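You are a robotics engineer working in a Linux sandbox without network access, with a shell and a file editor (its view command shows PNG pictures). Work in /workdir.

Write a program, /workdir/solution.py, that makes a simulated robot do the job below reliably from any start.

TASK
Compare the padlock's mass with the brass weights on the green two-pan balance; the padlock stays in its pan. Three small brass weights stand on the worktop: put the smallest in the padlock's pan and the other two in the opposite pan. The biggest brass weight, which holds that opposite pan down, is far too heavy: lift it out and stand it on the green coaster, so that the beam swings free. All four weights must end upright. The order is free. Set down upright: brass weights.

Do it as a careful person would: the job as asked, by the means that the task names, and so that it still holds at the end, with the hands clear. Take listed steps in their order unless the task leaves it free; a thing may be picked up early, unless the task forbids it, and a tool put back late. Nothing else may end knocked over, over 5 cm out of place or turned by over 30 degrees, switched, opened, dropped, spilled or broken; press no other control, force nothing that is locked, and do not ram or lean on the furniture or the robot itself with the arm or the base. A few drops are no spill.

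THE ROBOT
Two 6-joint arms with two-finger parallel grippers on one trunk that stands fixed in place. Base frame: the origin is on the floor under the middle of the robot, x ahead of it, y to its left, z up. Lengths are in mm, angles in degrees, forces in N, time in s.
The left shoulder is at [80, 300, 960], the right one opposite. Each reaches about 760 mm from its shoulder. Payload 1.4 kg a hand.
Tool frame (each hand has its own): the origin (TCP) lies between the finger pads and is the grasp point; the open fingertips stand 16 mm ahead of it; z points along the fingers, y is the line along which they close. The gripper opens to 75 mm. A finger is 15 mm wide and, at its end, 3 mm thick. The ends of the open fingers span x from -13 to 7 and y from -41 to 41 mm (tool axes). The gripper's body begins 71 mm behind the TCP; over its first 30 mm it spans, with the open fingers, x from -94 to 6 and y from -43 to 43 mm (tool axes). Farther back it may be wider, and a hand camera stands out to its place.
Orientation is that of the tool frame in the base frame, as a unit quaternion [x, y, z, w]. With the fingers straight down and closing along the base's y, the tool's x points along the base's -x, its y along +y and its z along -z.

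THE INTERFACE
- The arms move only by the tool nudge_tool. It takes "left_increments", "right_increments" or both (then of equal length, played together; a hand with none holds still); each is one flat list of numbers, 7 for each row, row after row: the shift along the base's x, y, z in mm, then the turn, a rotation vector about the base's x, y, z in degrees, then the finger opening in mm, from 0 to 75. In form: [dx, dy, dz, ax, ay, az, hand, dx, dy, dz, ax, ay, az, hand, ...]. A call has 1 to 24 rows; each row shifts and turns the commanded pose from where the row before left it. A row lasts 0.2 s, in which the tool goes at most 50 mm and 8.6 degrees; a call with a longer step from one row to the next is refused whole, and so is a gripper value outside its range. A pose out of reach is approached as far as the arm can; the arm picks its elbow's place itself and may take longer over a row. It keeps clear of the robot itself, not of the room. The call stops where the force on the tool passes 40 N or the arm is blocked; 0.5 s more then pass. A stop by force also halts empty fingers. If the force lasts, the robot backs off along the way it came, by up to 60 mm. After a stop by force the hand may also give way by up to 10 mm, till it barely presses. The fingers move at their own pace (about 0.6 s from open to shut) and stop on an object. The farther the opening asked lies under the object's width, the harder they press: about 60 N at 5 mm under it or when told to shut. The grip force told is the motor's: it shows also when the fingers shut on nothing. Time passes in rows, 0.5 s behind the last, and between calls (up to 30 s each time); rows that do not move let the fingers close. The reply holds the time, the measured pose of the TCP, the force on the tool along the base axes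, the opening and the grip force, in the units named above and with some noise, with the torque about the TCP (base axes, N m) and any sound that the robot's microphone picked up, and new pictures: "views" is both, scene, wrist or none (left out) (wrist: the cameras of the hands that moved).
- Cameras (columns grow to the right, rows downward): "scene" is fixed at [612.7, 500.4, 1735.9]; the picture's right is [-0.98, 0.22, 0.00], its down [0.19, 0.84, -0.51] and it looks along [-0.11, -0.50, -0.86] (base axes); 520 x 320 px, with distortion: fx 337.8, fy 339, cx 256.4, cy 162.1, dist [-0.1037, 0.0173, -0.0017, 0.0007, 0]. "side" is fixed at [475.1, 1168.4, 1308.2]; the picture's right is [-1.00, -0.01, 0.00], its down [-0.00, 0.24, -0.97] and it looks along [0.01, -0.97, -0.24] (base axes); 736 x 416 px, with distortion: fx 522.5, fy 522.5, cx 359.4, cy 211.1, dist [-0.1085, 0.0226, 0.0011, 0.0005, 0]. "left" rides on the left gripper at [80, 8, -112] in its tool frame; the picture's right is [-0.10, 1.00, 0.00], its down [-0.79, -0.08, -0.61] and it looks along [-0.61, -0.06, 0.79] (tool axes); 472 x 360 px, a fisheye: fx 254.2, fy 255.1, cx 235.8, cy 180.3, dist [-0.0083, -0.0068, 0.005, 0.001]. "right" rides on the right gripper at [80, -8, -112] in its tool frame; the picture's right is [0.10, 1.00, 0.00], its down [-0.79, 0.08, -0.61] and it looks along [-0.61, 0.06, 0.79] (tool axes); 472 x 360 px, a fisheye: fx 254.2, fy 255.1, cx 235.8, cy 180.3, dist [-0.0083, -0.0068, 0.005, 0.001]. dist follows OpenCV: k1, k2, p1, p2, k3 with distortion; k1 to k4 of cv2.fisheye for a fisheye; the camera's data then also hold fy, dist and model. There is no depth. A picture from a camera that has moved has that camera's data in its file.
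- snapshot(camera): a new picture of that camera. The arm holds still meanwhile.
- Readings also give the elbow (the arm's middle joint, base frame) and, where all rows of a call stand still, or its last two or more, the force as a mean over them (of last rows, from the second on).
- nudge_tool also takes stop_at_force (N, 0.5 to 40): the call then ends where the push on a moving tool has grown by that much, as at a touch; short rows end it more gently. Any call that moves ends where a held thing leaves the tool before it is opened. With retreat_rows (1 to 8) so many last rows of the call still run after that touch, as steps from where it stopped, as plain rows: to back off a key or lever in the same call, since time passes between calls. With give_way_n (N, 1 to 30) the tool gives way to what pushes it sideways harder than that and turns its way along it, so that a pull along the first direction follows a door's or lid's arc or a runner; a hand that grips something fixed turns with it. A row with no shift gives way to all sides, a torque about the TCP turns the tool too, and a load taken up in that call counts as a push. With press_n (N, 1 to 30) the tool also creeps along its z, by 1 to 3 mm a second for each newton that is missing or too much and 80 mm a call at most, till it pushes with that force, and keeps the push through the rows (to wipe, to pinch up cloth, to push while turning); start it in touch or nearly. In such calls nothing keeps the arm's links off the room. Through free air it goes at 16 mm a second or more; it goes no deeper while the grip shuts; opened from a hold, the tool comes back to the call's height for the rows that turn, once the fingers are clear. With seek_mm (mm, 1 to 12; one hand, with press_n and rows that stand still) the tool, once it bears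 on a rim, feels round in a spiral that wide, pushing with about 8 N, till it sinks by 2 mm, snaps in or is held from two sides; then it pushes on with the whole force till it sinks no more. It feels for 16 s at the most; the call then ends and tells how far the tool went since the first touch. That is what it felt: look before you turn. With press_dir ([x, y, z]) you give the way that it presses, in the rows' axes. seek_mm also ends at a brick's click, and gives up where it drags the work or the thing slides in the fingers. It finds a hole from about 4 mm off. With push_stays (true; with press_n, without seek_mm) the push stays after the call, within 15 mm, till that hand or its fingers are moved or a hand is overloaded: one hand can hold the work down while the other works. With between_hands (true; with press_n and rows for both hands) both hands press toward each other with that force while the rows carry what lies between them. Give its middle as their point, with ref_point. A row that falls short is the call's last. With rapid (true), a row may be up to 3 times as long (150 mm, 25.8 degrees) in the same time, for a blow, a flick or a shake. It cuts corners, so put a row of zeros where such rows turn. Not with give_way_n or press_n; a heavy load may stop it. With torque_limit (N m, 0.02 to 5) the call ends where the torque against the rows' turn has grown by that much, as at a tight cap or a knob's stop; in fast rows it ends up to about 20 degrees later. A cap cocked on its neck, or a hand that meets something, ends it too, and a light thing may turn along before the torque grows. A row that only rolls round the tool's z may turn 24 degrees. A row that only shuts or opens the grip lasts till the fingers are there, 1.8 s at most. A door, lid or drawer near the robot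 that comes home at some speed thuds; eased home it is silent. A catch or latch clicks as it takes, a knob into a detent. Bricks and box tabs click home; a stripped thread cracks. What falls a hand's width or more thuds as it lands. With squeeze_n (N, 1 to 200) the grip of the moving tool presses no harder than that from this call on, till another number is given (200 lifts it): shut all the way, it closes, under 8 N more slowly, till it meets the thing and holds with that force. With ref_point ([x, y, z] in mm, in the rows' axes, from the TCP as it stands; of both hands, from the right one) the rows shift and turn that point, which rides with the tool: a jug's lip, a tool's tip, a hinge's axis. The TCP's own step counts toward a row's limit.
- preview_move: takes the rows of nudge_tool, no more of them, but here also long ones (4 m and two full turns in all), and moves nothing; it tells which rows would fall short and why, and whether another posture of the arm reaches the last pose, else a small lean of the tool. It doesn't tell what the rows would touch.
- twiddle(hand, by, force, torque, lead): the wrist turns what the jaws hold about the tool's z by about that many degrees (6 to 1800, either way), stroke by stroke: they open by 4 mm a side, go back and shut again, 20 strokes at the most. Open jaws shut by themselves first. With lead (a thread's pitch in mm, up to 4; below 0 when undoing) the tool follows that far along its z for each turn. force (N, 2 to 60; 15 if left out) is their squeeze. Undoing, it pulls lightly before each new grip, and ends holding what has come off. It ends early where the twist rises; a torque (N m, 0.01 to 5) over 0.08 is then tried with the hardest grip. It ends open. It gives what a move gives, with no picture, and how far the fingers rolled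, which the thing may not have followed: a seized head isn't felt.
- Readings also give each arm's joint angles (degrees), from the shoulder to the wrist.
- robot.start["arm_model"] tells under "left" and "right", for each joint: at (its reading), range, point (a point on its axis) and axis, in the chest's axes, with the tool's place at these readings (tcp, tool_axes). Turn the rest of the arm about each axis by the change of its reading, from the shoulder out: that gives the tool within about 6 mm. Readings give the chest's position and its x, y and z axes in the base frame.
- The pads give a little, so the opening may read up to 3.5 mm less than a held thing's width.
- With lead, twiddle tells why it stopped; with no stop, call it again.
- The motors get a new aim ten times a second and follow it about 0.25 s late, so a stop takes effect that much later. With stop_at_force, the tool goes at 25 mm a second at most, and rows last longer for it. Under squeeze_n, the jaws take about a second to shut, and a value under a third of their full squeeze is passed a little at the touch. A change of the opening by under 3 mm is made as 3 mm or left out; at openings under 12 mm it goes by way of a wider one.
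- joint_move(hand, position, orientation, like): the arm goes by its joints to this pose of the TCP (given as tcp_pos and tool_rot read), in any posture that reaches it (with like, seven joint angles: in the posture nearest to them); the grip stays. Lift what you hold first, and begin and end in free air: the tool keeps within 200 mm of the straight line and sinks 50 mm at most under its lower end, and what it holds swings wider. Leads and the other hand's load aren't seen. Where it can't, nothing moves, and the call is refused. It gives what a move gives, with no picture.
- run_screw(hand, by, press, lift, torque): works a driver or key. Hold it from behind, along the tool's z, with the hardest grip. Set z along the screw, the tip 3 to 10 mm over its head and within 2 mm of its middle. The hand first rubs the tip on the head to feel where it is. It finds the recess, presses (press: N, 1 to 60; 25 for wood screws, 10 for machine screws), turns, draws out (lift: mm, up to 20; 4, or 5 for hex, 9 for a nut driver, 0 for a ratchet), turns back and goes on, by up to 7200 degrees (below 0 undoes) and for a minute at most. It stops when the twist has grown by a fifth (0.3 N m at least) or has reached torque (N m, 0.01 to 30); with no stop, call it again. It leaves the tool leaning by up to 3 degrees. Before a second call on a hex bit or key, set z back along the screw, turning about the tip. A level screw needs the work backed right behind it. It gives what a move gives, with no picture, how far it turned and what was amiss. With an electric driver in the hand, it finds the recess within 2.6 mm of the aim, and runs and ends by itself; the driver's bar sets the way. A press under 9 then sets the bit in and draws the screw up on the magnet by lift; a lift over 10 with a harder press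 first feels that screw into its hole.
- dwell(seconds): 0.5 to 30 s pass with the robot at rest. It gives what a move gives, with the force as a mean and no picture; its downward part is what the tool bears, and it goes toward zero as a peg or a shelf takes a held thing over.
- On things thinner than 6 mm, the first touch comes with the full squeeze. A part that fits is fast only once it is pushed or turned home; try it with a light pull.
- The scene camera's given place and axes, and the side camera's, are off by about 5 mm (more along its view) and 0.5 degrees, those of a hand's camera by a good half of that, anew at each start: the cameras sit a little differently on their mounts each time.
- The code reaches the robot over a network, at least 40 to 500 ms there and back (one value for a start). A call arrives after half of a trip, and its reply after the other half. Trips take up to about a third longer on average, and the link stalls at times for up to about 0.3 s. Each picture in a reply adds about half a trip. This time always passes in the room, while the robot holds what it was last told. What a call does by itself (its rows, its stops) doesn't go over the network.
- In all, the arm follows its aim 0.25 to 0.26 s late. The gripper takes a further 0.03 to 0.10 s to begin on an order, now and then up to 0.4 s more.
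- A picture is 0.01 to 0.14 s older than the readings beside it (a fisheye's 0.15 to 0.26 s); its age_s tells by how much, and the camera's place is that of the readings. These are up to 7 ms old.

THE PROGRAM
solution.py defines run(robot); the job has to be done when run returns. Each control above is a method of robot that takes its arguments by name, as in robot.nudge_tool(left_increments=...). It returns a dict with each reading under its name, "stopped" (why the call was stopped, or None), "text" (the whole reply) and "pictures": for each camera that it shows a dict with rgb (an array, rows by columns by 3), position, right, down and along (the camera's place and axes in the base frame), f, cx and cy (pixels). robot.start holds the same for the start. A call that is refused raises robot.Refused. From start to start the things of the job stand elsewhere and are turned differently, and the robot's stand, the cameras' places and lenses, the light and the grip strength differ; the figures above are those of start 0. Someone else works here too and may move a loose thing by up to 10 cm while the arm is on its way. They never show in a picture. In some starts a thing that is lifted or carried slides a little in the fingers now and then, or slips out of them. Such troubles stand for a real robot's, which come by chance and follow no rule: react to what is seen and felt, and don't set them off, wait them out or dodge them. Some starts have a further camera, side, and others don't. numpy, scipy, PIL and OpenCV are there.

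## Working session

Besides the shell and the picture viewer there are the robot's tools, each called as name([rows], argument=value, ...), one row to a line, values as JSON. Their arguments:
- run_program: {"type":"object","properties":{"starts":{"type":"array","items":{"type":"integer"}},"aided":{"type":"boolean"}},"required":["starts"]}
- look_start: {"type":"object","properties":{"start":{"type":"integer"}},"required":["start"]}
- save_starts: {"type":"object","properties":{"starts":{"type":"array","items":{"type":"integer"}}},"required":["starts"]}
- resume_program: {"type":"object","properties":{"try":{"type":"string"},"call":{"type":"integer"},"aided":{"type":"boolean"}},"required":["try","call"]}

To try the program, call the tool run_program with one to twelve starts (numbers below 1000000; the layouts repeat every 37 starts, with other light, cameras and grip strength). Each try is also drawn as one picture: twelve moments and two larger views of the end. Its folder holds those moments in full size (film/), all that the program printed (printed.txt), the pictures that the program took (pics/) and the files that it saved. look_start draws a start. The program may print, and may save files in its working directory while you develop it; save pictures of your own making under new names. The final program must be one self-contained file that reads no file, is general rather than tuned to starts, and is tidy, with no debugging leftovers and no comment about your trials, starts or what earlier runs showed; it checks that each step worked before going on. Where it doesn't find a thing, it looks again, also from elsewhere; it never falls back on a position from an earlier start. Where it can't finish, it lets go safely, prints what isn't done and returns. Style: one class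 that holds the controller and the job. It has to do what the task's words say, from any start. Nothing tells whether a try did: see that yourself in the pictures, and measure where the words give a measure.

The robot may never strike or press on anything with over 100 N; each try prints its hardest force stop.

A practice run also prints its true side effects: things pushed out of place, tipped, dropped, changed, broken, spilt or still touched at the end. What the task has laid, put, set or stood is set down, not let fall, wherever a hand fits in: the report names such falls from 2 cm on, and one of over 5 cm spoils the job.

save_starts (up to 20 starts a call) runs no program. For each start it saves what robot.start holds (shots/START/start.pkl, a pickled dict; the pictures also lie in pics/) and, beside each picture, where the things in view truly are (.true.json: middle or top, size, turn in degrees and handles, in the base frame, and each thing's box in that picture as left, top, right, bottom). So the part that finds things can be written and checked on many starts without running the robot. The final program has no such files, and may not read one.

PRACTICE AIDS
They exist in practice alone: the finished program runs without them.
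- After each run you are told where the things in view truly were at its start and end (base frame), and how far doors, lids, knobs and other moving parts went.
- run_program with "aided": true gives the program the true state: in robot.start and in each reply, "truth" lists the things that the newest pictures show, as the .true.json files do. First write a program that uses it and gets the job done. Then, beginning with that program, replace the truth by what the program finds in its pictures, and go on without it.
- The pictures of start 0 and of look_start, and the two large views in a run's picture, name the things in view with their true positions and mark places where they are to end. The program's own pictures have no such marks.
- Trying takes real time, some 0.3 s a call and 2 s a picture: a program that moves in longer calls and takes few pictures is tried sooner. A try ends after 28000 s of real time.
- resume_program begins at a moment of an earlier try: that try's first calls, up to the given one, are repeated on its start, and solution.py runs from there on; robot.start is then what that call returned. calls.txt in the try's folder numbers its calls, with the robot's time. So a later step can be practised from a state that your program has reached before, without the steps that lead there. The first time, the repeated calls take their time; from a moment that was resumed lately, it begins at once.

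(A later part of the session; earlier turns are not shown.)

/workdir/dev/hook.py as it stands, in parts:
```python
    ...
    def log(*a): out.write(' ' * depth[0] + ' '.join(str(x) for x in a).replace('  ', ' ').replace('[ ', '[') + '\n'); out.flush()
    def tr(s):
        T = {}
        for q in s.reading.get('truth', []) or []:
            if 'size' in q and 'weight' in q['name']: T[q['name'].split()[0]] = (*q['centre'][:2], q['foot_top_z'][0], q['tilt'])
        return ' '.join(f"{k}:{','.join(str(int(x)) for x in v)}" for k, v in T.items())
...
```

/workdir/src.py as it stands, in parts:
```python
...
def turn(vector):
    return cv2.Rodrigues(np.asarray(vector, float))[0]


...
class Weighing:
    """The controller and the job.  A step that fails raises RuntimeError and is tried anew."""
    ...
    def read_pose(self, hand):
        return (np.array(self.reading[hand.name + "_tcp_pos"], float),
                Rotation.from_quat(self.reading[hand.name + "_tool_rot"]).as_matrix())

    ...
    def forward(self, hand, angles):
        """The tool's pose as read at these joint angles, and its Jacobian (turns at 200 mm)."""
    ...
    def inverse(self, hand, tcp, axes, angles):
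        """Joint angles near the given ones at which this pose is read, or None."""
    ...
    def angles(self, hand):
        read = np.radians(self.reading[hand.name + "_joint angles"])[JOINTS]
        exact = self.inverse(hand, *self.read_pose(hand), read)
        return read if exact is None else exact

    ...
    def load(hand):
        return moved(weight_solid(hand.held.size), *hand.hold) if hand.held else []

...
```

run_program(starts=[41,42,43,44,46,47], aided=true)

```text
start 41: the program ran to its end; ended at 267 s after 136 calls; force stops 0; side effects: none; picture: runs/009_start41/film.png
truly, at the start (base frame, mm): 20 g brass weight middle [574.0, 41.0, 909.0], turned 130.0 degrees; left balance pan top [680.0, 99.0, 1012.0], turned -90.0 degrees; 100 g brass weight middle [650.0, -225.0, 915.0], turned 110.0 degrees; right balance pan top [680.0, -99.0, 980.0], turned -90.0 degrees; 50 g brass weight middle [529.0, -162.0, 912.0], turned -167.0 degrees; 500 g brass weight middle [700.0, -99.0, 1006.0], turned 0.0 degrees; green coaster middle [533.0, 260.0, 902.0], turned -1.0 degrees; dishwasher start button middle [508.0, -212.0, 783.0], slid to -0.0 (shut 0.0, open 2.0); dishwasher power button middle [508.0, 126.0, 783.0], slid to -0.0 (shut 0.0, open 2.0); dishwasher program dial middle [499.0, 67.0, 789.0], turned to 0.0 degrees (shut 0.0, open 240.0); black patterned coffee saucer middle [713.0, 310.0, 908.0], turned 0.0 degrees; black patterned coffee cup middle [720.0, 313.0, 931.0], turned 19.0 degrees; right balance pan middle [680.0, -99.0, 982.0], turned to -9.0 degrees (shut -12.0, open 12.0); left balance pan middle [680.0, 99.0, 1013.0], turned to -9.0 degrees (shut -12.0, open 12.0); padlock middle [695.0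, 96.0, 1019.0], turned 0.0 degrees; two-pan balance middle [680.0, 0.0, 967.0], turned -90.0 degrees
truly, at the end (base frame, mm): 20 g brass weight middle [655.0, 107.0, 1005.0], turned 154.0 degrees; left balance pan top [680.0, 100.0, 996.0], turned -90.0 degrees; 100 g brass weight middle [694.0, -117.0, 1011.0], turned 121.0 degrees; right balance pan top [680.0, -100.0, 996.0], turned -90.0 degrees; 50 g brass weight middle [654.0, -110.0, 1008.0], turned -167.0 degrees; 500 g brass weight middle [537.0, 273.0, 931.0], turned 32.0 degrees; green coaster middle [533.0, 260.0, 902.0], turned -1.0 degrees; dishwasher start button middle [508.0, -212.0, 783.0], slid to -0.0 (shut 0.0, open 2.0); black patterned coffee cup middle [720.0, 313.0, 931.0], turned 19.0 degrees; black patterned coffee saucer middle [713.0, 310.0, 908.0], turned 0.0 degrees; dishwasher power button middle [508.0, 126.0, 783.0], slid to -0.0 (shut 0.0, open 2.0); right balance pan middle [680.0, -100.0, 997.0], turned to -0.0 degrees (shut -12.0, open 12.0); left balance pan middle [680.0, 100.0, 997.0], turned to -0.0 degrees (shut -12.0, open 12.0); dishwasher program dial middle [499.0, 67.0, 789.0], turned to 0.0 degrees (shut 0.0, open 240.0); padlock middle [695.0, 98.0, 1004.0], turned 0.0 degrees; water glass middle [730.0, 590.0, 963.0], turned 25.0 degrees
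truly, parts that move: dishwasher start button slides from 0 (shut) to 2 (open) mm: -0 at the start, -0 to -0 on the way, -0 at the end; dishwasher power button slides from 0 (shut) to 2 (open) mm: -0 at the start, -0 to -0 on the way, -0 at the end; dishwasher program dial turns from 0 (shut) to 240 (open) degrees: 0 at the start, 0 to 0 on the way, 0 at the end; right balance pan turns from -12 (shut) to 12 (open) degrees: -9 at the start, -9 to -9 on the way, -9 at the end; left balance pan turns from -12 (shut) to 12 (open) degrees: -9 at the start, -9 to -9 on the way, -9 at the end; balance beam turns from -9 (shut) to 9 (open) degrees: 9 at the start, -9 to 9 on the way, 0 at the end; coffee machine button slides from 0 (shut) to 3 (open) mm: -0 at the start, -0 to -0 on the way, -0 at the end; right balance pan turns from -12 (shut) to 12 (open) degrees: 5.8 at the start, 5.8 to 5.8 on the way, 5.8 at the end

start 42: the program ran to its end; ended at 430 s after 229 calls; force stops 0; side effects: none; picture: runs/009_start42/film.png
truly, at the start (base frame, mm): 20 g brass weight middle [515.0, 117.0, 909.0], turned 50.0 degrees; left balance pan top [680.0, 99.0, 1012.0], turned -90.0 degrees; 100 g brass weight middle [686.0, -238.0, 915.0], turned -118.0 degrees; right balance pan top [680.0, -99.0, 980.0], turned -90.0 degrees; 50 g brass weight middle [576.0, -91.0, 912.0], turned -73.0 degrees; 500 g brass weight middle [700.0, -99.0, 1006.0], turned 0.0 degrees; green coaster middle [548.0, 252.0, 902.0], turned -138.0 degrees; dishwasher start button middle [508.0, -212.0, 783.0], slid to -0.0 (shut 0.0, open 2.0); dishwasher power button middle [508.0, 126.0, 783.0], slid to -0.0 (shut 0.0, open 2.0); dishwasher program dial middle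 [499.0, 67.0, 789.0], turned to 0.0 degrees (shut 0.0, open 240.0); black patterned coffee saucer middle [713.0, 310.0, 908.0], turned 0.0 degrees; black patterned coffee cup middle [720.0, 313.0, 931.0], turned 19.0 degrees; right balance pan middle [680.0, -99.0, 982.0], turned to -9.0 degrees (shut -12.0, open 12.0); left balance pan middle [680.0, 99.0, 1013.0], turned to -9.0 degrees (shut -12.0, open 12.0); padlock middle [695.0, 96.0, 1019.0], turned 0.0 degrees; two-pan balance middle [680.0, 0.0, 967.0], turned -90.0 degrees
truly, at the end (base frame, mm): 20 g brass weight middle [659.0, 107.0, 1005.0], turned 47.0 degrees; left balance pan top [680.0, 100.0, 996.0], turned -90.0 degrees; 100 g brass weight middle [692.0, -120.0, 1011.0], turned -106.0 degrees; right balance pan top [680.0, -100.0, 996.0], turned -90.0 degrees; 50 g brass weight middle [656.0, -107.0, 1008.0], turned -90.0 degrees; 500 g brass weight middle [552.0, 253.0, 931.0], turned 55.0 degrees; green coaster middle [548.0, 252.0, 902.0], turned -138.0 degrees; dishwasher start button middle [508.0, -212.0, 783.0], slid to -0.0 (shut 0.0, open 2.0); black patterned coffee cup middle [720.0, 313.0, 931.0], turned 19.0 degrees; black patterned coffee saucer middle [713.0, 310.0, 908.0], turned 0.0 degrees; dishwasher power button middle [508.0, 126.0, 783.0], slid to -0.0 (shut 0.0, open 2.0); left balance pan middle [680.0, 100.0, 997.0], turned to 0.1 degrees (shut -12.0, open 12.0); right balance pan middle [680.0, -100.0, 997.0], turned to 0.1 degrees (shut -12.0, open 12.0); dishwasher program dial middle [499.0, 67.0, 789.0], turned to 0.0 degrees (shut 0.0, open 240.0); padlock middle [695.0, 98.0, 1003.0], turned 0.0 degrees; water glass middle [730.0, 590.0, 963.0], turned 25.0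 degrees
truly, parts that move: dishwasher start button slides from 0 (shut) to 2 (open) mm: -0 at the start, -0 to -0 on the way, -0 at the end; dishwasher power button slides from 0 (shut) to 2 (open) mm: -0 at the start, -0 to -0 on the way, -0 at the end; dishwasher program dial turns from 0 (shut) to 240 (open) degrees: 0 at the start, 0 to 0 on the way, 0 at the end; right balance pan turns from -12 (shut) to 12 (open) degrees: -9 at the start, -9 to -9 on the way, -9 at the end; left balance pan turns from -12 (shut) to 12 (open) degrees: -9 at the start, -9 to -9 on the way, -9 at the end; balance beam turns from -9 (shut) to 9 (open) degrees: 9 at the start, -9 to 9 on the way, -0.1 at the end; coffee machine button slides from 0 (shut) to 3 (open) mm: -0 at the start, -0 to -0 on the way, -0 at the end; right balance pan turns from -12 (shut) to 12 (open) degrees: 9 at the start, 9 to 9 on the way, 9 at the end
Trouble: the right arm was stopped: stopped in row 6 (right hand): the arm was blocked; the commanded pose is now the measured one.
Trouble: the right arm was stopped: stopped in row 9 (right hand): the arm was blocked; the commanded pose is now the measured one.
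Trouble: the 20 g weight is not where it was.
Trouble: the 20 g weight doesn't stand where it was put.
Trouble: a pose is out of the left arm's reach.
Trouble: a pose is out of the left arm's reach.

start 43: the program ran to its end; ended at 280 s after 154 calls; force stops 0; side effects: none; picture: runs/009_start43/film.png
truly, at the start (base frame, mm): 20 g brass weight middle [585.0, 102.0, 909.0], turned 104.0 degrees; left balance pan top [680.0, 99.0, 1012.0], turned -90.0 degrees; 100 g brass weight middle [522.0, -106.0, 915.0], turned 21.0 degrees; right balance pan top [680.0, -99.0, 980.0], turned -90.0 degrees; 50 g brass weight middle [514.0, -15.0, 912.0], turned 162.0 degrees; 500 g brass weight middle [700.0, -99.0, 1006.0], turned 0.0 degrees; green coaster middle [545.0, 239.0, 902.0], turned -172.0 degrees; dishwasher start button middle [508.0, -212.0, 783.0], slid to -0.0 (shut 0.0, open 2.0); dishwasher power button middle [508.0, 126.0, 783.0], slid to -0.0 (shut 0.0, open 2.0); dishwasher program dial middle [499.0, 67.0, 789.0], turned to -0.0 degrees (shut 0.0, open 240.0); black patterned coffee saucer middle [713.0, 310.0, 908.0], turned 0.0 degrees; black patterned coffee cup middle [720.0, 313.0, 931.0], turned 19.0 degrees; right balance pan middle [680.0, -99.0, 982.0], turned to -9.0 degrees (shut -12.0, open 12.0); left balance pan middle [680.0, 99.0, 1013.0], turned to -9.0 degrees (shut -12.0, open 12.0); padlock middle [695.0, 96.0, 1019.0], turned 0.0 degrees; two-pan balance middle [680.0, 0.0, 967.0], turned -90.0 degrees
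truly, at the end (base frame, mm): 20 g brass weight middle [655.0, 108.0, 1005.0], turned 140.0 degrees; left balance pan top [680.0, 100.0, 996.0], turned -90.0 degrees; 100 g brass weight middle [694.0, -121.0, 1011.0], turned 15.0 degrees; right balance pan top [680.0, -100.0, 996.0], turned -90.0 degrees; 50 g brass weight middle [655.0, -107.0, 1008.0], turned 148.0 degrees; 500 g brass weight middle [545.0, 245.0, 931.0], turned 27.0 degrees; green coaster middle [545.0, 239.0, 902.0], turned -172.0 degrees; dishwasher start button middle [508.0, -212.0, 783.0], slid to -0.0 (shut 0.0, open 2.0); black patterned coffee cup middle [720.0, 313.0, 931.0], turned 19.0 degrees; black patterned coffee saucer middle [713.0, 310.0, 908.0], turned 0.0 degrees; dishwasher power button middle [508.0, 126.0, 783.0], slid to -0.0 (shut 0.0, open 2.0); left balance pan middle [680.0, 100.0, 997.0], turned to 0.1 degrees (shut -12.0, open 12.0); dishwasher program dial middle [499.0, 67.0, 789.0], turned to -0.0 degrees (shut 0.0, open 240.0); right balance pan middle [680.0, -100.0, 997.0], turned to 0.1 degrees (shut -12.0, open 12.0); padlock middle [695.0, 98.0, 1003.0], turned 0.0 degrees; water glass middle [730.0, 590.0, 963.0], turned 25.0 degrees
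truly, parts that move: dishwasher start button slides from 0 (shut) to 2 (open) mm: -0 at the start, -0 to -0 on the way, -0 at the end; dishwasher power button slides from 0 (shut) to 2 (open) mm: -0 at the start, -0 to -0 on the way, -0 at the end; dishwasher program dial turns from 0 (shut) to 240 (open) degrees: -0 at the start, -0 to -0 on the way, -0 at the end; right balance pan turns from -12 (shut) to 12 (open) degrees: -9 at the start, -9 to -9 on the way, -9 at the end; left balance pan turns from -12 (shut) to 12 (open) degrees: -9 at the start, -9 to -9 on the way, -9 at the end; balance beam turns from -9 (shut) to 9 (open) degrees: 9 at the start, -9 to 9 on the way, -0.1 at the end; coffee machine button slides from 0 (shut) to 3 (open) mm: -0 at the start, -0 to -0 on the way, -0 at the end; right balance pan turns from -12 (shut) to 12 (open) degrees: 4.5 at the start, 4.5 to 4.5 on the way, 4.5 at the end
Trouble: the 20 g weight is not where it was.

start 44: the program ran to its end; ended at 514 s after 219 calls; force stops 0; side effects: none; picture: runs/009_start44/film.png
truly, at the start (base frame, mm): 20 g brass weight middle [540.0, 105.0, 909.0], turned 23.0 degrees; left balance pan top [680.0, 99.0, 1012.0], turned -90.0 degrees; 100 g brass weight middle [549.0, -124.0, 915.0], turned 96.0 degrees; right balance pan top [680.0, -99.0, 980.0], turned -90.0 degrees; 50 g brass weight middle [576.0, -13.0, 912.0], turned -101.0 degrees; 500 g brass weight middle [700.0, -99.0, 1006.0], turned 0.0 degrees; green coaster middle [542.0, 243.0, 902.0], turned 16.0 degrees; dishwasher start button middle [508.0, -212.0, 783.0], slid to -0.0 (shut 0.0, open 2.0); dishwasher power button middle [508.0, 126.0, 783.0], slid to -0.0 (shut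 0.0, open 2.0); dishwasher program dial middle [499.0, 67.0, 789.0], turned to -0.0 degrees (shut 0.0, open 240.0); black patterned coffee saucer middle [713.0, 310.0, 908.0], turned 0.0 degrees; black patterned coffee cup middle [720.0, 313.0, 931.0], turned 19.0 degrees; right balance pan middle [680.0, -99.0, 982.0], turned to -9.0 degrees (shut -12.0, open 12.0); left balance pan middle [680.0, 99.0, 1013.0], turned to -9.0 degrees (shut -12.0, open 12.0); padlock middle [695.0, 96.0, 1019.0], turned 0.0 degrees; two-pan balance middle [680.0, 0.0, 967.0], turned -90.0 degrees
truly, at the end (base frame, mm): 20 g brass weight middle [658.0, 109.0, 1005.0], turned 28.0 degrees; left balance pan top [680.0, 100.0, 996.0], turned -90.0 degrees; 100 g brass weight middle [694.0, -119.0, 1011.0], turned 92.0 degrees; right balance pan top [680.0, -100.0, 996.0], turned -90.0 degrees; 50 g brass weight middle [657.0, -106.0, 1008.0], turned -100.0 degrees; 500 g brass weight middle [540.0, 246.0, 931.0], turned 31.0 degrees; green coaster middle [542.0, 243.0, 902.0], turned 16.0 degrees; dishwasher start button middle [508.0, -212.0, 783.0], slid to -0.0 (shut 0.0, open 2.0); black patterned coffee cup middle [720.0, 313.0, 931.0], turned 19.0 degrees; black patterned coffee saucer middle [713.0, 310.0, 908.0], turned 0.0 degrees; dishwasher power button middle [508.0, 126.0, 783.0], slid to -0.0 (shut 0.0, open 2.0); left balance pan middle [680.0, 100.0, 997.0], turned to -0.0 degrees (shut -12.0, open 12.0); right balance pan middle [680.0, -100.0, 997.0], turned to -0.0 degrees (shut -12.0, open 12.0); dishwasher program dial middle [499.0, 67.0, 789.0], turned to -0.0 degrees (shut 0.0, open 240.0); padlock middle [695.0, 98.0, 1004.0], turned 0.0 degrees; water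 glass middle [730.0, 590.0, 963.0], turned 25.0 degrees
truly, parts that move: dishwasher start button slides from 0 (shut) to 2 (open) mm: -0 at the start, -0 to -0 on the way, -0 at the end; dishwasher power button slides from 0 (shut) to 2 (open) mm: -0 at the start, -0 to -0 on the way, -0 at the end; dishwasher program dial turns from 0 (shut) to 240 (open) degrees: -0 at the start, -0 to -0 on the way, -0 at the end; right balance pan turns from -12 (shut) to 12 (open) degrees: -9 at the start, -9 to -9 on the way, -9 at the end; left balance pan turns from -12 (shut) to 12 (open) degrees: -9 at the start, -9 to -9 on the way, -9 at the end; balance beam turns from -9 (shut) to 9 (open) degrees: 9 at the start, -9 to 9 on the way, 0 at the end; coffee machine button slides from 0 (shut) to 3 (open) mm: -0 at the start, -0 to -0 on the way, -0 at the end; right balance pan turns from -12 (shut) to 12 (open) degrees: 7.7 at the start, 7.7 to 7.7 on the way, 7.7 at the end
Trouble: the 50 g weight doesn't stand where it was put.
Trouble: not found: 50 g weight.
Trouble: not found: 50 g weight.

start 46: the program ran to its end; ended at 350 s after 194 calls; force stops 0; side effects: none; picture: runs/009_start46/film.png
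truly, at the start (base frame, mm): 20 g brass weight middle [586.0, -8.0, 909.0], turned 97.0 degrees; left balance pan top [680.0, 99.0, 1012.0], turned -90.0 degrees; 100 g brass weight middle [610.0, -184.0, 915.0], turned 109.0 degrees; right balance pan top [680.0, -99.0, 980.0], turned -90.0 degrees; 50 g brass weight middle [529.0, -95.0, 912.0], turned 42.0 degrees; 500 g brass weight middle [700.0, -99.0, 1006.0], turned 0.0 degrees; green coaster middle [529.0, 197.0, 902.0], turned 1.0 degrees; dishwasher start button middle [508.0, -212.0, 783.0], slid to -0.0 (shut 0.0, open 2.0); dishwasher power button middle [508.0, 126.0, 783.0], slid to -0.0 (shut 0.0, open 2.0); dishwasher program dial middle [499.0, 67.0, 789.0], turned to -0.0 degrees (shut 0.0, open 240.0); black patterned coffee saucer middle [713.0, 310.0, 908.0], turned 0.0 degrees; black patterned coffee cup middle [720.0, 313.0, 931.0], turned 19.0 degrees; right balance pan middle [680.0, -99.0, 982.0], turned to -9.0 degrees (shut -12.0, open 12.0); left balance pan middle [680.0, 99.0, 1013.0], turned to -9.0 degrees (shut -12.0, open 12.0); padlock middle [695.0, 96.0, 1019.0], turned 0.0 degrees; two-pan balance middle [680.0, 0.0, 967.0], turned -90.0 degrees
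truly, at the end (base frame, mm): 20 g brass weight middle [653.0, 109.0, 1004.0], turned 113.0 degrees; left balance pan top [680.0, 100.0, 996.0], turned -90.0 degrees; 100 g brass weight middle [695.0, -120.0, 1011.0], turned 115.0 degrees; right balance pan top [680.0, -100.0, 996.0], turned -90.0 degrees; 50 g brass weight middle [656.0, -108.0, 1008.0], turned 35.0 degrees; 500 g brass weight middle [531.0, 198.0, 931.0], turned 45.0 degrees; green coaster middle [529.0, 197.0, 902.0], turned 1.0 degrees; dishwasher start button middle [508.0, -212.0, 783.0], slid to -0.0 (shut 0.0, open 2.0); black patterned coffee cup middle [720.0, 313.0, 931.0], turned 19.0 degrees; dishwasher power button middle [508.0, 126.0, 783.0], slid to -0.0 (shut 0.0, open 2.0); black patterned coffee saucer middle [713.0, 310.0, 908.0], turned 0.0 degrees; left balance pan middle [680.0, 100.0, 997.0], turned to 0.2 degrees (shut -12.0, open 12.0); right balance pan middle [680.0, -100.0, 997.0], turned to 0.2 degrees (shut -12.0, open 12.0); dishwasher program dial middle [499.0, 67.0, 789.0], turned to -0.0 degrees (shut 0.0, open 240.0); padlock middle [695.0, 98.0, 1003.0], turned 0.0 degrees; water glass middle [730.0, 590.0, 963.0], turned 25.0 degrees
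truly, parts that move: dishwasher start button slides from 0 (shut) to 2 (open) mm: -0 at the start, -0 to -0 on the way, -0 at the end; dishwasher power button slides from 0 (shut) to 2 (open) mm: -0 at the start, -0 to -0 on the way, -0 at the end; dishwasher program dial turns from 0 (shut) to 240 (open) degrees: -0 at the start, -0 to -0 on the way, -0 at the end; right balance pan turns from -12 (shut) to 12 (open) degrees: -9 at the start, -9 to -9 on the way, -9 at the end; left balance pan turns from -12 (shut) to 12 (open) degrees: -9 at the start, -9 to -9 on the way, -9 at the end; balance beam turns from -9 (shut) to 9 (open) degrees: 9 at the start, -9 to 9 on the way, -0.2 at the end; coffee machine button slides from 0 (shut) to 3 (open) mm: -0 at the start, -0 to -0 on the way, -0 at the end; right balance pan turns from -12 (shut) to 12 (open) degrees: 9 at the start, 9 to 9 on the way, 9 at the end
Trouble: the right arm was stopped: stopped in row 6 (right hand): the arm was blocked; the commanded pose is now the measured one.
Trouble: the 50 g weight doesn't stand where it was put.

start 47: the program ran to its end; ended at 319 s after 158 calls; force stops 0; side effects: none; picture: runs/009_start47/film.png
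truly, at the start (base frame, mm): 20 g brass weight middle [597.0, 140.0, 909.0], turned -77.0 degrees; left balance pan top [680.0, 49.0, 1012.0], turned -90.0 degrees; 100 g brass weight middle [586.0, -84.0, 915.0], turned 160.0 degrees; right balance pan top [680.0, -149.0, 980.0], turned -90.0 degrees; 50 g brass weight middle [599.0, -152.0, 912.0], turned -98.0 degrees; 500 g brass weight middle [700.0, -149.0, 1006.0], turned 0.0 degrees; green coaster middle [562.0, 216.0, 902.0], turned -97.0 degrees; dishwasher start button middle [508.0, -262.0, 783.0], slid to -0.0 (shut 0.0, open 2.0); dishwasher power button middle [508.0, 76.0, 783.0], slid to -0.0 (shut 0.0, open 2.0); dishwasher program dial middle [499.0, 17.0, 789.0], turned to 0.0 degrees (shut 0.0, open 240.0); black patterned coffee saucer middle [713.0, 260.0, 908.0], turned 0.0 degrees; black patterned coffee cup middle [720.0, 263.0, 931.0], turned 19.0 degrees; right balance pan middle [680.0, -149.0, 982.0], turned to -9.0 degrees (shut -12.0, open 12.0); two-pan balance middle [680.0, -50.0, 967.0], turned -90.0 degrees; balance beam middle [680.0, -50.0, 965.0], turned to 9.0 degrees (shut -9.0, open 9.0); corner drawer middle [717.0, 492.0, 765.0], slid to 0.0 (shut 0.0, open 379.0)
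truly, at the end (base frame, mm): 20 g brass weight middle [658.0, 56.0, 1005.0], turned -84.0 degrees; left balance pan top [680.0, 50.0, 996.0], turned -90.0 degrees; 100 g brass weight middle [697.0, -172.0, 1011.0], turned 142.0 degrees; right balance pan top [682.0, -150.0, 996.0], turned -90.0 degrees; 50 g brass weight middle [656.0, -158.0, 1008.0], turned -99.0 degrees; 500 g brass weight middle [565.0, 224.0, 931.0], turned 31.0 degrees; green coaster middle [562.0, 216.0, 902.0], turned -97.0 degrees; dishwasher start button middle [508.0, -262.0, 783.0], slid to -0.0 (shut 0.0, open 2.0); right balance pan middle [682.0, -150.0, 997.0], turned to -0.1 degrees (shut -12.0, open 12.0); black patterned coffee cup middle [720.0, 263.0, 931.0], turned 19.0 degrees; black patterned coffee saucer middle [713.0, 260.0, 908.0], turned 0.0 degrees; water glass middle [730.0, 540.0, 963.0], turned 25.0 degrees; dishwasher power button middle [508.0, 76.0, 783.0], slid to -0.0 (shut 0.0, open 2.0); balance beam middle [681.0, -50.0, 965.0], turned to 0.1 degrees (shut -9.0, open 9.0); left balance pan middle [680.0, 50.0, 997.0], turned to -0.1 degrees (shut -12.0, open 12.0); two-pan balance middle [681.0, -50.0, 967.0], turned -90.0 degrees
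truly, parts that move: dishwasher start button slides from 0 (shut) to 2 (open) mm: -0 at the start, -0 to -0 on the way, -0 at the end; dishwasher power button slides from 0 (shut) to 2 (open) mm: -0 at the start, -0 to -0 on the way, -0 at the end; dishwasher program dial turns from 0 (shut) to 240 (open) degrees: 0 at the start, 0 to 0 on the way, 0 at the end; right balance pan turns from -12 (shut) to 12 (open) degrees: -9 at the start, -9 to -9 on the way, -9 at the end; balance beam turns from -9 (shut) to 9 (open) degrees: 9 at the start, -9 to 9 on the way, 0.1 at the end; corner drawer slides from 0 (shut) to 379 (open) mm: 0 at the start, 0 to 0 on the way, 0 at the end; left balance pan turns from -12 (shut) to 12 (open) degrees: -9 at the start, -9 to -9 on the way, -9 at the end; coffee machine button slides from 0 (shut) to 3 (open) mm: -0 at the start, -0 to -0 on the way, -0 at the end
Trouble: the 20 g weight doesn't stand where it was put.
Trouble: the 100 g weight is not where it was.
```

```bash
cd /workdir; cat > dev/tr.sh <<'EOF'
# tr.sh RUN [n] : context of each trouble
grep -v '^ *move \|^ *trim ' /workdir/runs/$1/log.txt | sed 's/^ *//; s/; the commanded.*//; s/RuntimeError//' | grep -B${2:-7} '^!! \(pick\|put\|survey\)' | cut -c1-${3:-175}
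EOF
for s in 42 43 46 47; do echo == $s; sh dev/tr.sh 009_start$s 7; done
```

```text
== 42
#36 74s glide r 7 [521.5 248.3 961.2] w 44.0 f [-8. -8. -6.] 
glance #37 r T 20:515,117,900,0 100:686,-238,900,0 50:576,-91,900,0 500:529,244,941,2
measure_hold [0.67] [17.1 0.3 11.8] up71.6
#38 77s glide r 7 [539.6 258.8 935.2] w 44.0 f [-8. -9. -6.] 
lower [539.9 259.3 925.1]
#39 80s glide r 6 [537.2 258.4 920.7] w 43.7 f [-1. -0. 0.] stopped in row 6 (right hand): the arm was blocked
!! lower ('the right arm was stopped: stopped in row 6 (right hand): the arm was blocked
!! put ('the right arm was stopped: stopped in row 6 (right hand): the arm was blocked
--
glance #105 l T 20:515,116,900,0 100:686,-238,900,0 50:576,-91,900,0 500:552,253,905,0
look #105 l True 0.5/1 sh[-15.5  8.6 19.8] sk[0.8 -5.1 0.2] sw-16.0
scan_worktop [0.79, 0.21, 0.98, 0.89, 0.88] 500:coaster[545.8 264.5] 20:worktop[510. 127.8] 100:worktop[678.9 -224.6] 50:worktop[570.9 -79.8] c[544. 266.]
track True [0.98] 20 [513.2 126.5] shz21.6
#106 202s glide l 8 [484.2 136.3 953. ] w 37.6 f [-1. -0. 1.] 
glance #107 l T 20:557,25,900,0 100:686,-238,900,0 50:576,-91,900,0 500:552,253,905,0
track False [0.07] 20 [513.2 126.5] shz21.6
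!! pick ('the 20 g weight is not where it was')
--
#144 264s set_fingers l 2 [649.5 117.1 995.3] w 29.6 f [4. -2. 3.] 
#145 266s glide l 5 [649.5 117.6 996.3] w 29.6 f [-6. 3. -2.] 
#146 268s glide l 5 [648.5 118.1 996.9] w 29.6 f [3. -1. -1.] 
#147 270s glide l 8 [629.4 123.6 1035.5] w 29.6 f [-0. 0. -2.] 
glance #148 l T 20:659,106,980,0 100:686,-238,900,0 50:576,-91,900,0 500:552,253,905,0
look #148 l True 0.52/6 sh[-15.8  8.8 17.6] sk[1. -4.9 0.6] sw-15.6
track False [0.38] 20 [658.3 114.7] shz17.6
!! put ("the 20 g weight doesn't stand where it was put")
--
find_in_pan False [0.31] 20 [658.3 114.7]
#156 289s glide r 8 [464.9 -179.3 1071.6] w 58.7 f [0. 2. 1.] 
glance #157 r T 20:659,106,980,0 100:686,-238,900,0 50:576,-91,900,0 500:552,253,905,0
look #157 r True 0.65/1 sh[-6.9 5.7 -1.8] sk[2. 2.1 3. ] sw-15.8
scan_worktop [0.73, 0.94, 0.98, 0.98] 500:coaster[546.8 262.6] 20:None 100:worktop[683.5 -230.9] 50:worktop[572.2 -83.3] c[543.6 263.1]
#158 293s glide r 12 [367.4 -350.8 1050.4] w 58.7 f [4. 0. 1.] 
!! move ("a pose is out of the left arm's reach")
!! survey ("a pose is out of the left arm's reach")
--
find_in_pan False [0.51] 20 [658.3 114.7]
#222 415s glide r 8 [465. -178.7 1071.6] w 35.2 f [-5. -1. -4.] 
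glance #223 r T 20:659,107,996,0 100:692,-120,996,0 50:656,-107,996,0 500:552,253,905,0
look #223 r True 0.64/1 sh[-7.4 7.5 -3.1] sk[2.2 1.9 3. ] sw-0.2
scan_worktop [0.78, 0.93] 500:coaster[546.6 260.1] 20:None 100:right pan[691.9 -110. ] 50:right pan[653.8 -96.2] c[544.1 261.8]
#224 419s glide r 12 [370.5 -348.8 1050.4] w 35.2 f [3. 0. 2.] 
!! move ("a pose is out of the left arm's reach")
!! survey ("a pose is out of the left arm's reach")
== 43
glance #51 l T 20:585,102,900,0 100:522,-106,900,0 50:514,-15,900,0 500:545,245,905,0
look #51 l True 0.52/1 sh[-3. -2.7 15.1] sk[0.3 -3.8 -0.3] sw-15.7
scan_worktop [0.61, 0.06, 0.86, 0.69, 0.77] 500:coaster[553.7 247.6] 20:worktop[590.8 102.9] 100:worktop[530.4 -106.9] 50:worktop[521.4 -15.5] c[549.3 240.6]
track True [0.79] 20 [591.7 102.6] shz15.3
#52 105s glide l 7 [562.6 105.5 954.3] w 37.1 f [-0. 0. 0.] 
glance #53 l T 20:554,14,900,0 100:522,-106,900,0 50:514,-15,900,0 500:545,245,905,0
track False [0.05] 20 [591.7 102.6] shz15.3
!! pick ('the 20 g weight is not where it was')
== 46
#30 64s glide r 5 [692.9 -97. 1002.4] w 67.0 f [-5. -1. -2.] 
glance #31 r T 20:586,-8,900,0 100:610,-184,900,0 50:529,-95,900,0 500:700,-99,980,0
track True [0.9] 500 [697.7 -96.4] shz-15.0
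#32 66s set_fingers r 2 [693.2 -97. 1002.2] w 44.0 f [2. 1. 2.] 
#33 71s glide r 22 [686.2 -100.4 1037.7] w 44.0 f [-9. -3. -7.] 
#34 73s glide r 6 [684.7 -99.7 1017.5] w 44.0 f [-0. 0. -2.] stopped in row 6 (right hand): the arm was blocked
!! move ('the right arm was stopped: stopped in row 6 (right hand): the arm was blocked
!! pick ('the right arm was stopped: stopped in row 6 (right hand): the arm was blocked
--
#179 318s glide r 5 [645.8 -105.7 1042.9] w 35.0 f [-7. -3. -3.] 
#180 319s glide r 5 [645.7 -105.5 1037.6] w 35.0 f [-1. -1. -0.] 
#181 322s glide r 10 [601.1 -121.2 1066.8] w 35.0 f [6. 2. 4.] 
#182 323s glide r 4 [602. -119.4 1075.6] w 35.0 f [7. 1. 3.] 
glance #183 r T 20:653,109,996,0 100:695,-120,996,0 50:656,-108,996,0 500:531,198,905,0
look #183 r True 0.57/6 sh[-5.  -0.4 -11.5] sk[0.2 3.9 0.5] sw-0.1
track False [0.42] 50 [653.2 -102.7] shz-11.5
!! put ("the 50 g weight doesn't stand where it was put")
== 47
#72 148s lower l 3 [644.7 45.7 998.8] w 13.6 f [6. -3. 3.] 
#73 150s set_fingers l 2 [644.9 46.1 998.8] w 29.5 f [5. -2. 1.] 
#74 151s glide l 5 [643.4  46.4 1002.4] w 29.5 f [-4. 1. -2.] 
#75 154s glide l 8 [625.3  49.5 1039.3] w 29.5 f [-1. 0. -3.] 
glance #76 l T 20:658,55,980,0 100:586,-84,900,0 50:599,-152,900,0 500:565,224,905,0
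look #76 l True 0.55/6 sh[-14.7 -9.8 11.4] sk[1. -2.9 -3.8] sw-15.7
track False [0.38] 20 [653.5 43.5] shz11.4
!! put ("the 20 g weight doesn't stand where it was put")
--
glance #84 r T 20:658,55,980,0 100:586,-84,900,0 50:599,-152,900,0 500:565,224,905,0
look #84 r True 0.47/1 sh[-6.1 -16.6 -3.1] sk[-1.1 1.7 0.9] sw-16.0
scan_worktop [0.75, 0.79, 0.82, 0.76] 500:coaster[560. 215.4] 20:left pan[700.  34.5] 100:worktop[580. -95.3] 50:worktop[593.1 -163.7] c[557.1 207.6]
track True [0.83] 100 [582.9 -94.2] shz-1.5
#85 177s glide r 9 [556.4 -98.4 957.5] w 48.2 f [-4. -3. -1.] 
glance #86 r T 20:658,55,980,0 100:559,-16,900,0 50:599,-152,900,0 500:565,224,905,0
track False [0.1] 100 [582.9 -94.2] shz-1.5
!! pick ('the 100 g weight is not where it was')
```

```bash
cd /workdir; cat > dev/sd.py <<'EOF'
import sys,pickle,numpy as np
sys.path.insert(0,'/workdir');from src import *
np.set_printoptions(precision=1,suppress=True,linewidth=190)
def chain(run):
    am,cp,S=pickle.load(open(f'/workdir/runs/{run}/sends.pkl','rb'))
    st=pickle.load(open(f'/workdir/runs/{run}/log.pkl','rb'))[0]
    j=Weighing.__new__(Weighing);j.robot=Record(start=st);j.reading=st
    H={n:Record(name=n) for n in('left','right')};cmd={}
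    for n in H: cmd[n]=j.read_pose(H[n])
    out=[]
    for N,name,steps,r,g,burden,lag,who in S:
        p,R=cmd[name]
        for s in steps: p=p+s[:3];R=turn(s[3:])@R
        j.reading=r;h=H[name];q=j.angles(h)
        if r['stopped']: p,R=j.read_pose(h)
        cmd[name]=p,R
        qa=j.inverse(h,p,R,q);J=j.forward(h,q)[2]
        out.append(Record(N=N,name=name,who=who,g=g,burden=burden,lag=lag,q=q,qa=qa,Jz=J[2],d=p-j.read_pose(h)[0],stopped=r['stopped'],p=j.read_pose(h)[0],steps=steps))
    return out
if __name__=='__main__':
    for o in chain(sys.argv[1]):
        if int(sys.argv[2])<=o.N<=int(sys.argv[3]): print(o.N,o.name[0],o.who,o.g,f'{o.burden:.1f}',o.p,'cmd-meas',o.d,'sum',o.steps.sum(0)[:3],'dq',None if o.qa is None else np.degrees(o.qa-o.q),'lag',np.degrees(o.lag),'STOP' if o.stopped else '')
EOF
python dev/sd.py 009_start42 22 45; python dev/sd.py 009_start46 30 44
```

```text
22 r trim None 0.0 [ 695.1  -96.6 1013.2] cmd-meas [ 1.6 -1.8 -8.8] sum [-1.1 -2.  -5.7] dq [-0.2  0.9 -0.2  0.   0.1 -0. ] lag [-0.1  0.6 -0.2  0.1  0.   0. ] 
23 r trim None 0.0 [ 695.   -97.3 1009.4] cmd-meas [ 0.6 -1.2 -8.4] sum [-1.1 -0.1 -3.4] dq [-0.1  0.7  0.   0.1  0.1 -0. ] lag [-0.1  0.6 -0.2  0.2  0.   0. ] 
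24 r trim None 0.0 [ 694.1  -96.4 1007.7] cmd-meas [ 0.3 -0.6 -4.4] sum [-1.1  1.5  2.3] dq [ 0.   0.4  0.1 -0.2  0.4 -0.1] lag [ 0.   0.5 -0.3  0.2  0.1  0. ] 
25 r trim None 0.0 [ 693.9  -96.6 1008.5] cmd-meas [ 0.5 -0.1 -1.4] sum [0.  0.3 3.8] dq [ 0.1  0.4 -0.4  0.1  0.5  0. ] lag [ 0.1  0.4 -0.3  0.1  0.1  0. ] 
26 r glance None 0.0 [ 693.9  -96.6 1008.6] cmd-meas [ 0.5 -0.1 -1.5] sum [0. 0. 0.] dq [ 0.1  0.4 -0.4  0.1  0.5  0. ] lag [ 0.1  0.4 -0.3  0.1  0.1  0. ] 
27 r set_fingers None 0.0 [ 693.7  -97.6 1009.2] cmd-meas [ 0.7  0.9 -2.1] sum [0. 0. 0.] dq [ 0.1  0.3 -0.  -0.4  0.1 -0.2] lag [ 0.1  0.4 -0.3  0.1  0.1  0. ] 
28 r glide 500 4.9 [ 687.8 -100.3 1043.8] cmd-meas [ 6.9  1.8 46. ] sum [ 0.2 -1.8 82.8] dq [ 0.1 -1.4 -1.9 -4.4  1.  -0.2] lag [ 0.1  0.5 -0.3  0.3  0.2 -0. ] 
29 r glide 500 4.9 [ 691.7  -98.  1045.6] cmd-meas [ 9.1  2.8 54.5] sum [ 6.1  3.2 10.3] dq [ 0.1 -1.6 -1.4 -7.1  1.  -0.1] lag [ 0.1  0.6 -0.3 -0.3  0.2  0.2] 
30 r glide 500 4.9 [ 676.5  -95.4 1076.4] cmd-meas [-0.1 -0.1 70. ] sum [-24.3  -0.2  46.3] dq [ 0.2 -3.2 -2.4 -4.4  1.1  0.2] lag [ 0.1 -0.6 -0.3  0.3  0.2  0.2] 
31 r glide 500 4.9 [ 671.9  -94.9 1084.8] cmd-meas [ 0.5 -1.2 68.3] sum [-4.1 -0.6  6.7] dq [ 0.1 -3.  -2.4 -4.6  1.1  0.2] lag [ 0.1 -0.6 -0.3  0.3  0.2  0.2] 
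32 r glance 500 4.9 [ 671.9  -95.  1085. ] cmd-meas [ 0.5 -1.1 68.1] sum [0. 0. 0.] dq [ 0.1 -3.  -2.4 -4.6  1.1  0.2] lag [ 0.1 -0.6 -0.3  0.3  0.2  0.2] 
33 r glide 500 4.9 [ 503.2 -155.4 1088.2] cmd-meas [ 4.9  1.9 47.5] sum [-164.3  -57.5  -17.4] dq [ 0.5 -2.1 -1.6 -5.3  1.9  0.4] lag [ 0.1 -0.6  0.3 -0.2  0.2  0.2] 
34 r glide 500 4.9 [ 507.7  226.6 1014.8] cmd-meas [ 4.3  9.1 57. ] sum [  3.9 389.2 -63.8] dq [ 0.2 -1.5 -2.2 -5.4 -0.1 -0.3] lag [ 0.1  0.6 -0.3  0.3 -0.2 -0.2] 
35 r glance 500 4.9 [ 507.7  226.6 1014.8] cmd-meas [ 4.3  9.1 57. ] sum [0. 0. 0.] dq [ 0.2 -1.5 -2.2 -5.4 -0.1 -0.3] lag [ 0.1  0.6 -0.3 -0.3 -0.2 -0.2] 
36 r glide 500 4.9 [525.2 242.1 979.9] cmd-meas [10.4  6.1 59. ] sum [ 23.6  12.5 -32.9] dq [-0.3 -1.4 -2.5 -5.6  0.1 -0.2] lag [-0.1  0.6 -0.3  0.1 -0.2 -0.2] 
37 r glance 500 4.9 [525.3 242.1 979.9] cmd-meas [10.3  6.1 59. ] sum [0. 0. 0.] dq [-0.3 -1.4 -2.4 -5.6  0.1 -0.2] lag [-0.1  0.6 -0.3 -0.3 -0.2 -0.2] 
38 r glide 500 4.9 [543.3 252.6 953.9] cmd-meas [10.3  6.1 59.4] sum [ 18.   10.5 -25.6] dq [-0.2 -1.1 -3.3 -4.8  0.3 -0.3] lag [-0.1  0.6 -0.3  0.3 -0.2 -0.2] 
39 r glide 500 4.9 [540.9 252.2 939.4] cmd-meas [0. 0. 0.] sum [ -0.4   1.6 -12.6] dq [0. 0. 0. 0. 0. 0.] lag [ 0.   0.6  0.3 -0.3  0.2 -0.2] STOP
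40 r glide 500 4.9 [506.2 219.9 956.8] cmd-meas [ 2.5  8.2 60.8] sum [-32.2 -24.1  78.2] dq [ 0.3 -3.8 -0.2 -4.1  0.4  0.6] lag [ 0.1 -0.6  0.3  0.3  0.2  0.2] 
41 r glide 500 4.9 [504.3 222.5 964.9] cmd-meas [0. 0. 0.] sum [ 5.2  9.5 63.2] dq [0. 0. 0. 0. 0. 0.] lag [ 0.1 -0.6 -0.3 -0.3  0.2  0.2] STOP
42 r glance 500 4.9 [504.3 222.4 964.7] cmd-meas [0.  0.1 0.2] sum [0. 0. 0.] dq [-0.  -0.  -0.  -0.  -0.2 -0.1] lag [ 0.1 -0.6 -0.3 -0.3  0.2  0.2] 
43 r glide 500 4.9 [523.    2.7 987.9] cmd-meas [ 3.  -4.8 15. ] sum [  21.7 -224.6   38. ] dq [-0.8 -1.7  0.9 -1.9 -0.6 -0.1] lag [-0.1 -0.6  0.3 -0.3 -0.2 -0.2] 
44 r glide 500 4.9 [ 524.6    2.4 1015.6] cmd-meas [ 3.7 -5.2 24.5] sum [ 2.4 -0.7 37.2] dq [-0.8 -2.1  0.2 -1.6 -0.6  0.2] lag [-0.1 -0.6 -0.3 -0.3  0.2  0.2] 
45 r glance 500 4.9 [ 524.6    2.3 1015.7] cmd-meas [ 3.7 -5.1 24.4] sum [0. 0. 0.] dq [-0.8 -2.1  0.1 -1.6 -0.4  0.2] lag [-0.1 -0.6 -0.3 -0.3  0.2  0.2] 
30 r glide None 0.0 [ 695.   -98.2 1017.4] cmd-meas [ 2.4 -2.5 -5.4] sum [  4.6  -1.2 -13.8] dq [-0.4  0.7 -0.3 -0.  -0.4 -0.1] lag [-0.1  0.6  0.3 -0.3 -0.2 -0.2] 
31 r glance None 0.0 [ 695.   -98.2 1017.5] cmd-meas [ 2.4 -2.5 -5.5] sum [0. 0. 0.] dq [-0.4  0.7 -0.3 -0.1 -0.4 -0.1] lag [-0.1  0.6  0.3 -0.3 -0.2 -0.2] 
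32 r set_fingers None 0.0 [ 695.3  -98.2 1017.2] cmd-meas [ 2.1 -2.5 -5.2] sum [0. 0. 0.] dq [-0.4  0.6 -0.1 -0.1 -0.6 -0.1] lag [-0.1  0.6  0.3 -0.3 -0.2 -0.2] 
33 r glide 500 4.9 [ 688.3 -101.6 1052.7] cmd-meas [ 9.7  0.1 47.9] sum [ 0.6 -0.9 88.6] dq [-0.2 -1.7 -1.3 -5.1  0.3 -0. ] lag [-0.1  0.6 -0.3  0.3 -0.2 -0.2] 
34 r glide 500 4.9 [ 686.8 -100.9 1032.5] cmd-meas [0. 0. 0.] sum [ 3.6  4.8 16.9] dq [0. 0. 0. 0. 0. 0.] lag [ 0.1 -0.6  0.3 -0.3  0.2  0.1] STOP
35 r glide 500 4.9 [ 651.4 -105.1 1062.5] cmd-meas [-4.3 -1.3 39.2] sum [-39.7  -5.5  69.2] dq [ 0.1 -3.5  0.2 -1.2  0.5  0.6] lag [ 0.1 -0.6 -0.3  0.3  0.2  0.2] 
36 r glide 500 4.9 [ 648.4 -105.5 1113.7] cmd-meas [-3.5 -1.1 28.2] sum [-2.3 -0.2 40.2] dq [ 0.  -3.5  2.6 -3.1  0.1  0.5] lag [ 0.1 -0.5 -0.3  0.3  0.2  0.2] 
37 r glide 500 4.9 [ 655.2 -104.  1089.8] cmd-meas [-1.  -1.7 26.9] sum [  9.3   0.9 -25.2] dq [-0.1 -2.2  0.2 -1.6 -0.1 -0.2] lag [-0.1  0.6  0.3 -0.3 -0.2 -0.2] 
38 r glance 500 4.9 [ 655.2 -104.  1089.8] cmd-meas [-1.  -1.7 26.9] sum [0. 0. 0.] dq [-0.1 -2.2  0.2 -1.6 -0.1 -0.2] lag [-0.1  0.6  0.3 -0.3 -0.2 -0.2] 
39 r glide 500 4.9 [ 504.9   44.6 1091. ] cmd-meas [-5.6  2.8 35.2] sum [-154.9  153.1    9.5] dq [ 0.8 -3.1  0.5 -2.8  0.3 -1.6] lag [ 0.1 -0.6  0.3 -0.3 -0.2 -0.2] 
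40 r glide 500 4.9 [ 502.1   44.7 1025. ] cmd-meas [ 1.6  6.7 17.6] sum [  4.4   3.9 -83.5] dq [ 0.8 -0.7  0.1 -3.1  1.  -1.5] lag [ 0.1  0.6  0.3 -0.3  0.2 -0.2] 
41 r glide 500 4.9 [ 503.3   45.8 1015.7] cmd-meas [ 1.9  7.1 20.2] sum [ 1.5  1.5 -6.8] dq [ 0.8 -0.8 -0.6 -2.1  1.  -1.1] lag [ 0.1  0.6  0.3 -0.3  0.2  0.1] 
42 r glance 500 4.9 [ 503.3   45.9 1015.6] cmd-meas [ 1.9  7.  20.3] sum [0. 0. 0.] dq [ 0.8 -0.8 -0.6 -2.1  1.  -1.1] lag [ 0.1  0.6  0.3 -0.3  0.2  0.1] 
43 r glide 500 4.9 [518.6  61.5 978.7] cmd-meas [ 4.9 10.3 25.7] sum [ 18.2  19.  -31.4] dq [ 0.8 -0.5 -1.6 -2.1  1.  -0.9] lag [ 0.1  0.6 -0.3 -0.3  0.2 -0.2] 
44 r glance 500 4.9 [518.5  61.5 978.7] cmd-meas [ 5.  10.3 25.7] sum [0. 0. 0.] dq [ 0.8 -0.5 -1.6 -2.1  1.  -0.9] lag [ 0.1  0.6 -0.3 -0.3  0.2 -0.2] 
```

```bash
cd /workdir; grep -n "#28 \|#29 \|#30 \|#31 \|#33 \|#36 \|#38 \|#39 \|#40 \|#41 " runs/009_start42/log.txt | cut -c1-120; cat > solution.py <<'EOF'
import numpy as np
def run(robot):
    np.set_printoptions(precision=1,suppress=True)
    last=[np.array(robot.start['right_tcp_pos'])]
    def go(tag,rows,**k):
        r=robot.nudge_tool(right_increments=[float(v) for s in rows for v in (*s,0,0,0,0)],**k)
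        p=np.array(r['right_tcp_pos']);print(tag,len(rows),p,p-last[0],round(r['t'],1),(r['stopped'] or '')[:60]);last[0]=p
        return r
    def test(tag,rows,**k):
        z=last[0].copy()
        if go(tag,rows,**k)['stopped']:
            for _ in range(3):
                d=z-last[0]
                if np.linalg.norm(d)>10: go('  back',[d/2,d/2])
    Z=[0,0,0]
    for n in (3,5,8,16): test('zeros',[Z]*n)
    for v in (.5,1,2,3):
        test(f'y+{v}',[[0,v,0]]*12);test(f'y-{v}',[[0,-v,0]]*12)
    for v in (1,2,4):
        test(f'z-{v}',[[0,0,-v]]*10);test(f'z+{v}',[[0,0,v]]*10)
EOF
```

```text
60:  #28 54s glide r 22 [686.  -93.6 1035.2] w 44.0 f [-8. -4. -8.] 
61:  #29 56s glide r 5 [689.9 -91.3 1037. ] w 44.0 f [-8. -4. -7.] 
63:  #30 58s glide r 8 [674.7 -88.7 1067.8] w 44.0 f [2. 1. -6.] 
64:  #31 60s glide r 4 [670.1 -88.2 1076.2] w 44.0 f [3. 0. -6.] 
71:  #33 65s glide r 16 [504.2 -147.5 1079.7] w 44.0 f [5. 2. -2.] 
80:  #36 74s glide r 7 [521.5 248.3 961.2] w 44.0 f [-8. -8. -6.] 
84:  #38 77s glide r 7 [539.6 258.8 935.2] w 44.0 f [-8. -9. -6.] 
87:  #39 80s glide r 6 [537.2 258.4 920.7] w 43.7 f [-1. -0. 0.] stopped in row 6 (right hand): the arm was blocked; the
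91: #40 83s glide r 12 [502.5 226.1 938.1] w 43.7 f [7. 6. -5.] 
92: #41 86s glide r 9 [500.6 228.7 946.2] w 43.7 f [0. 1. -2.] stopped in row 9 (right hand): the arm was blocked; the c
```

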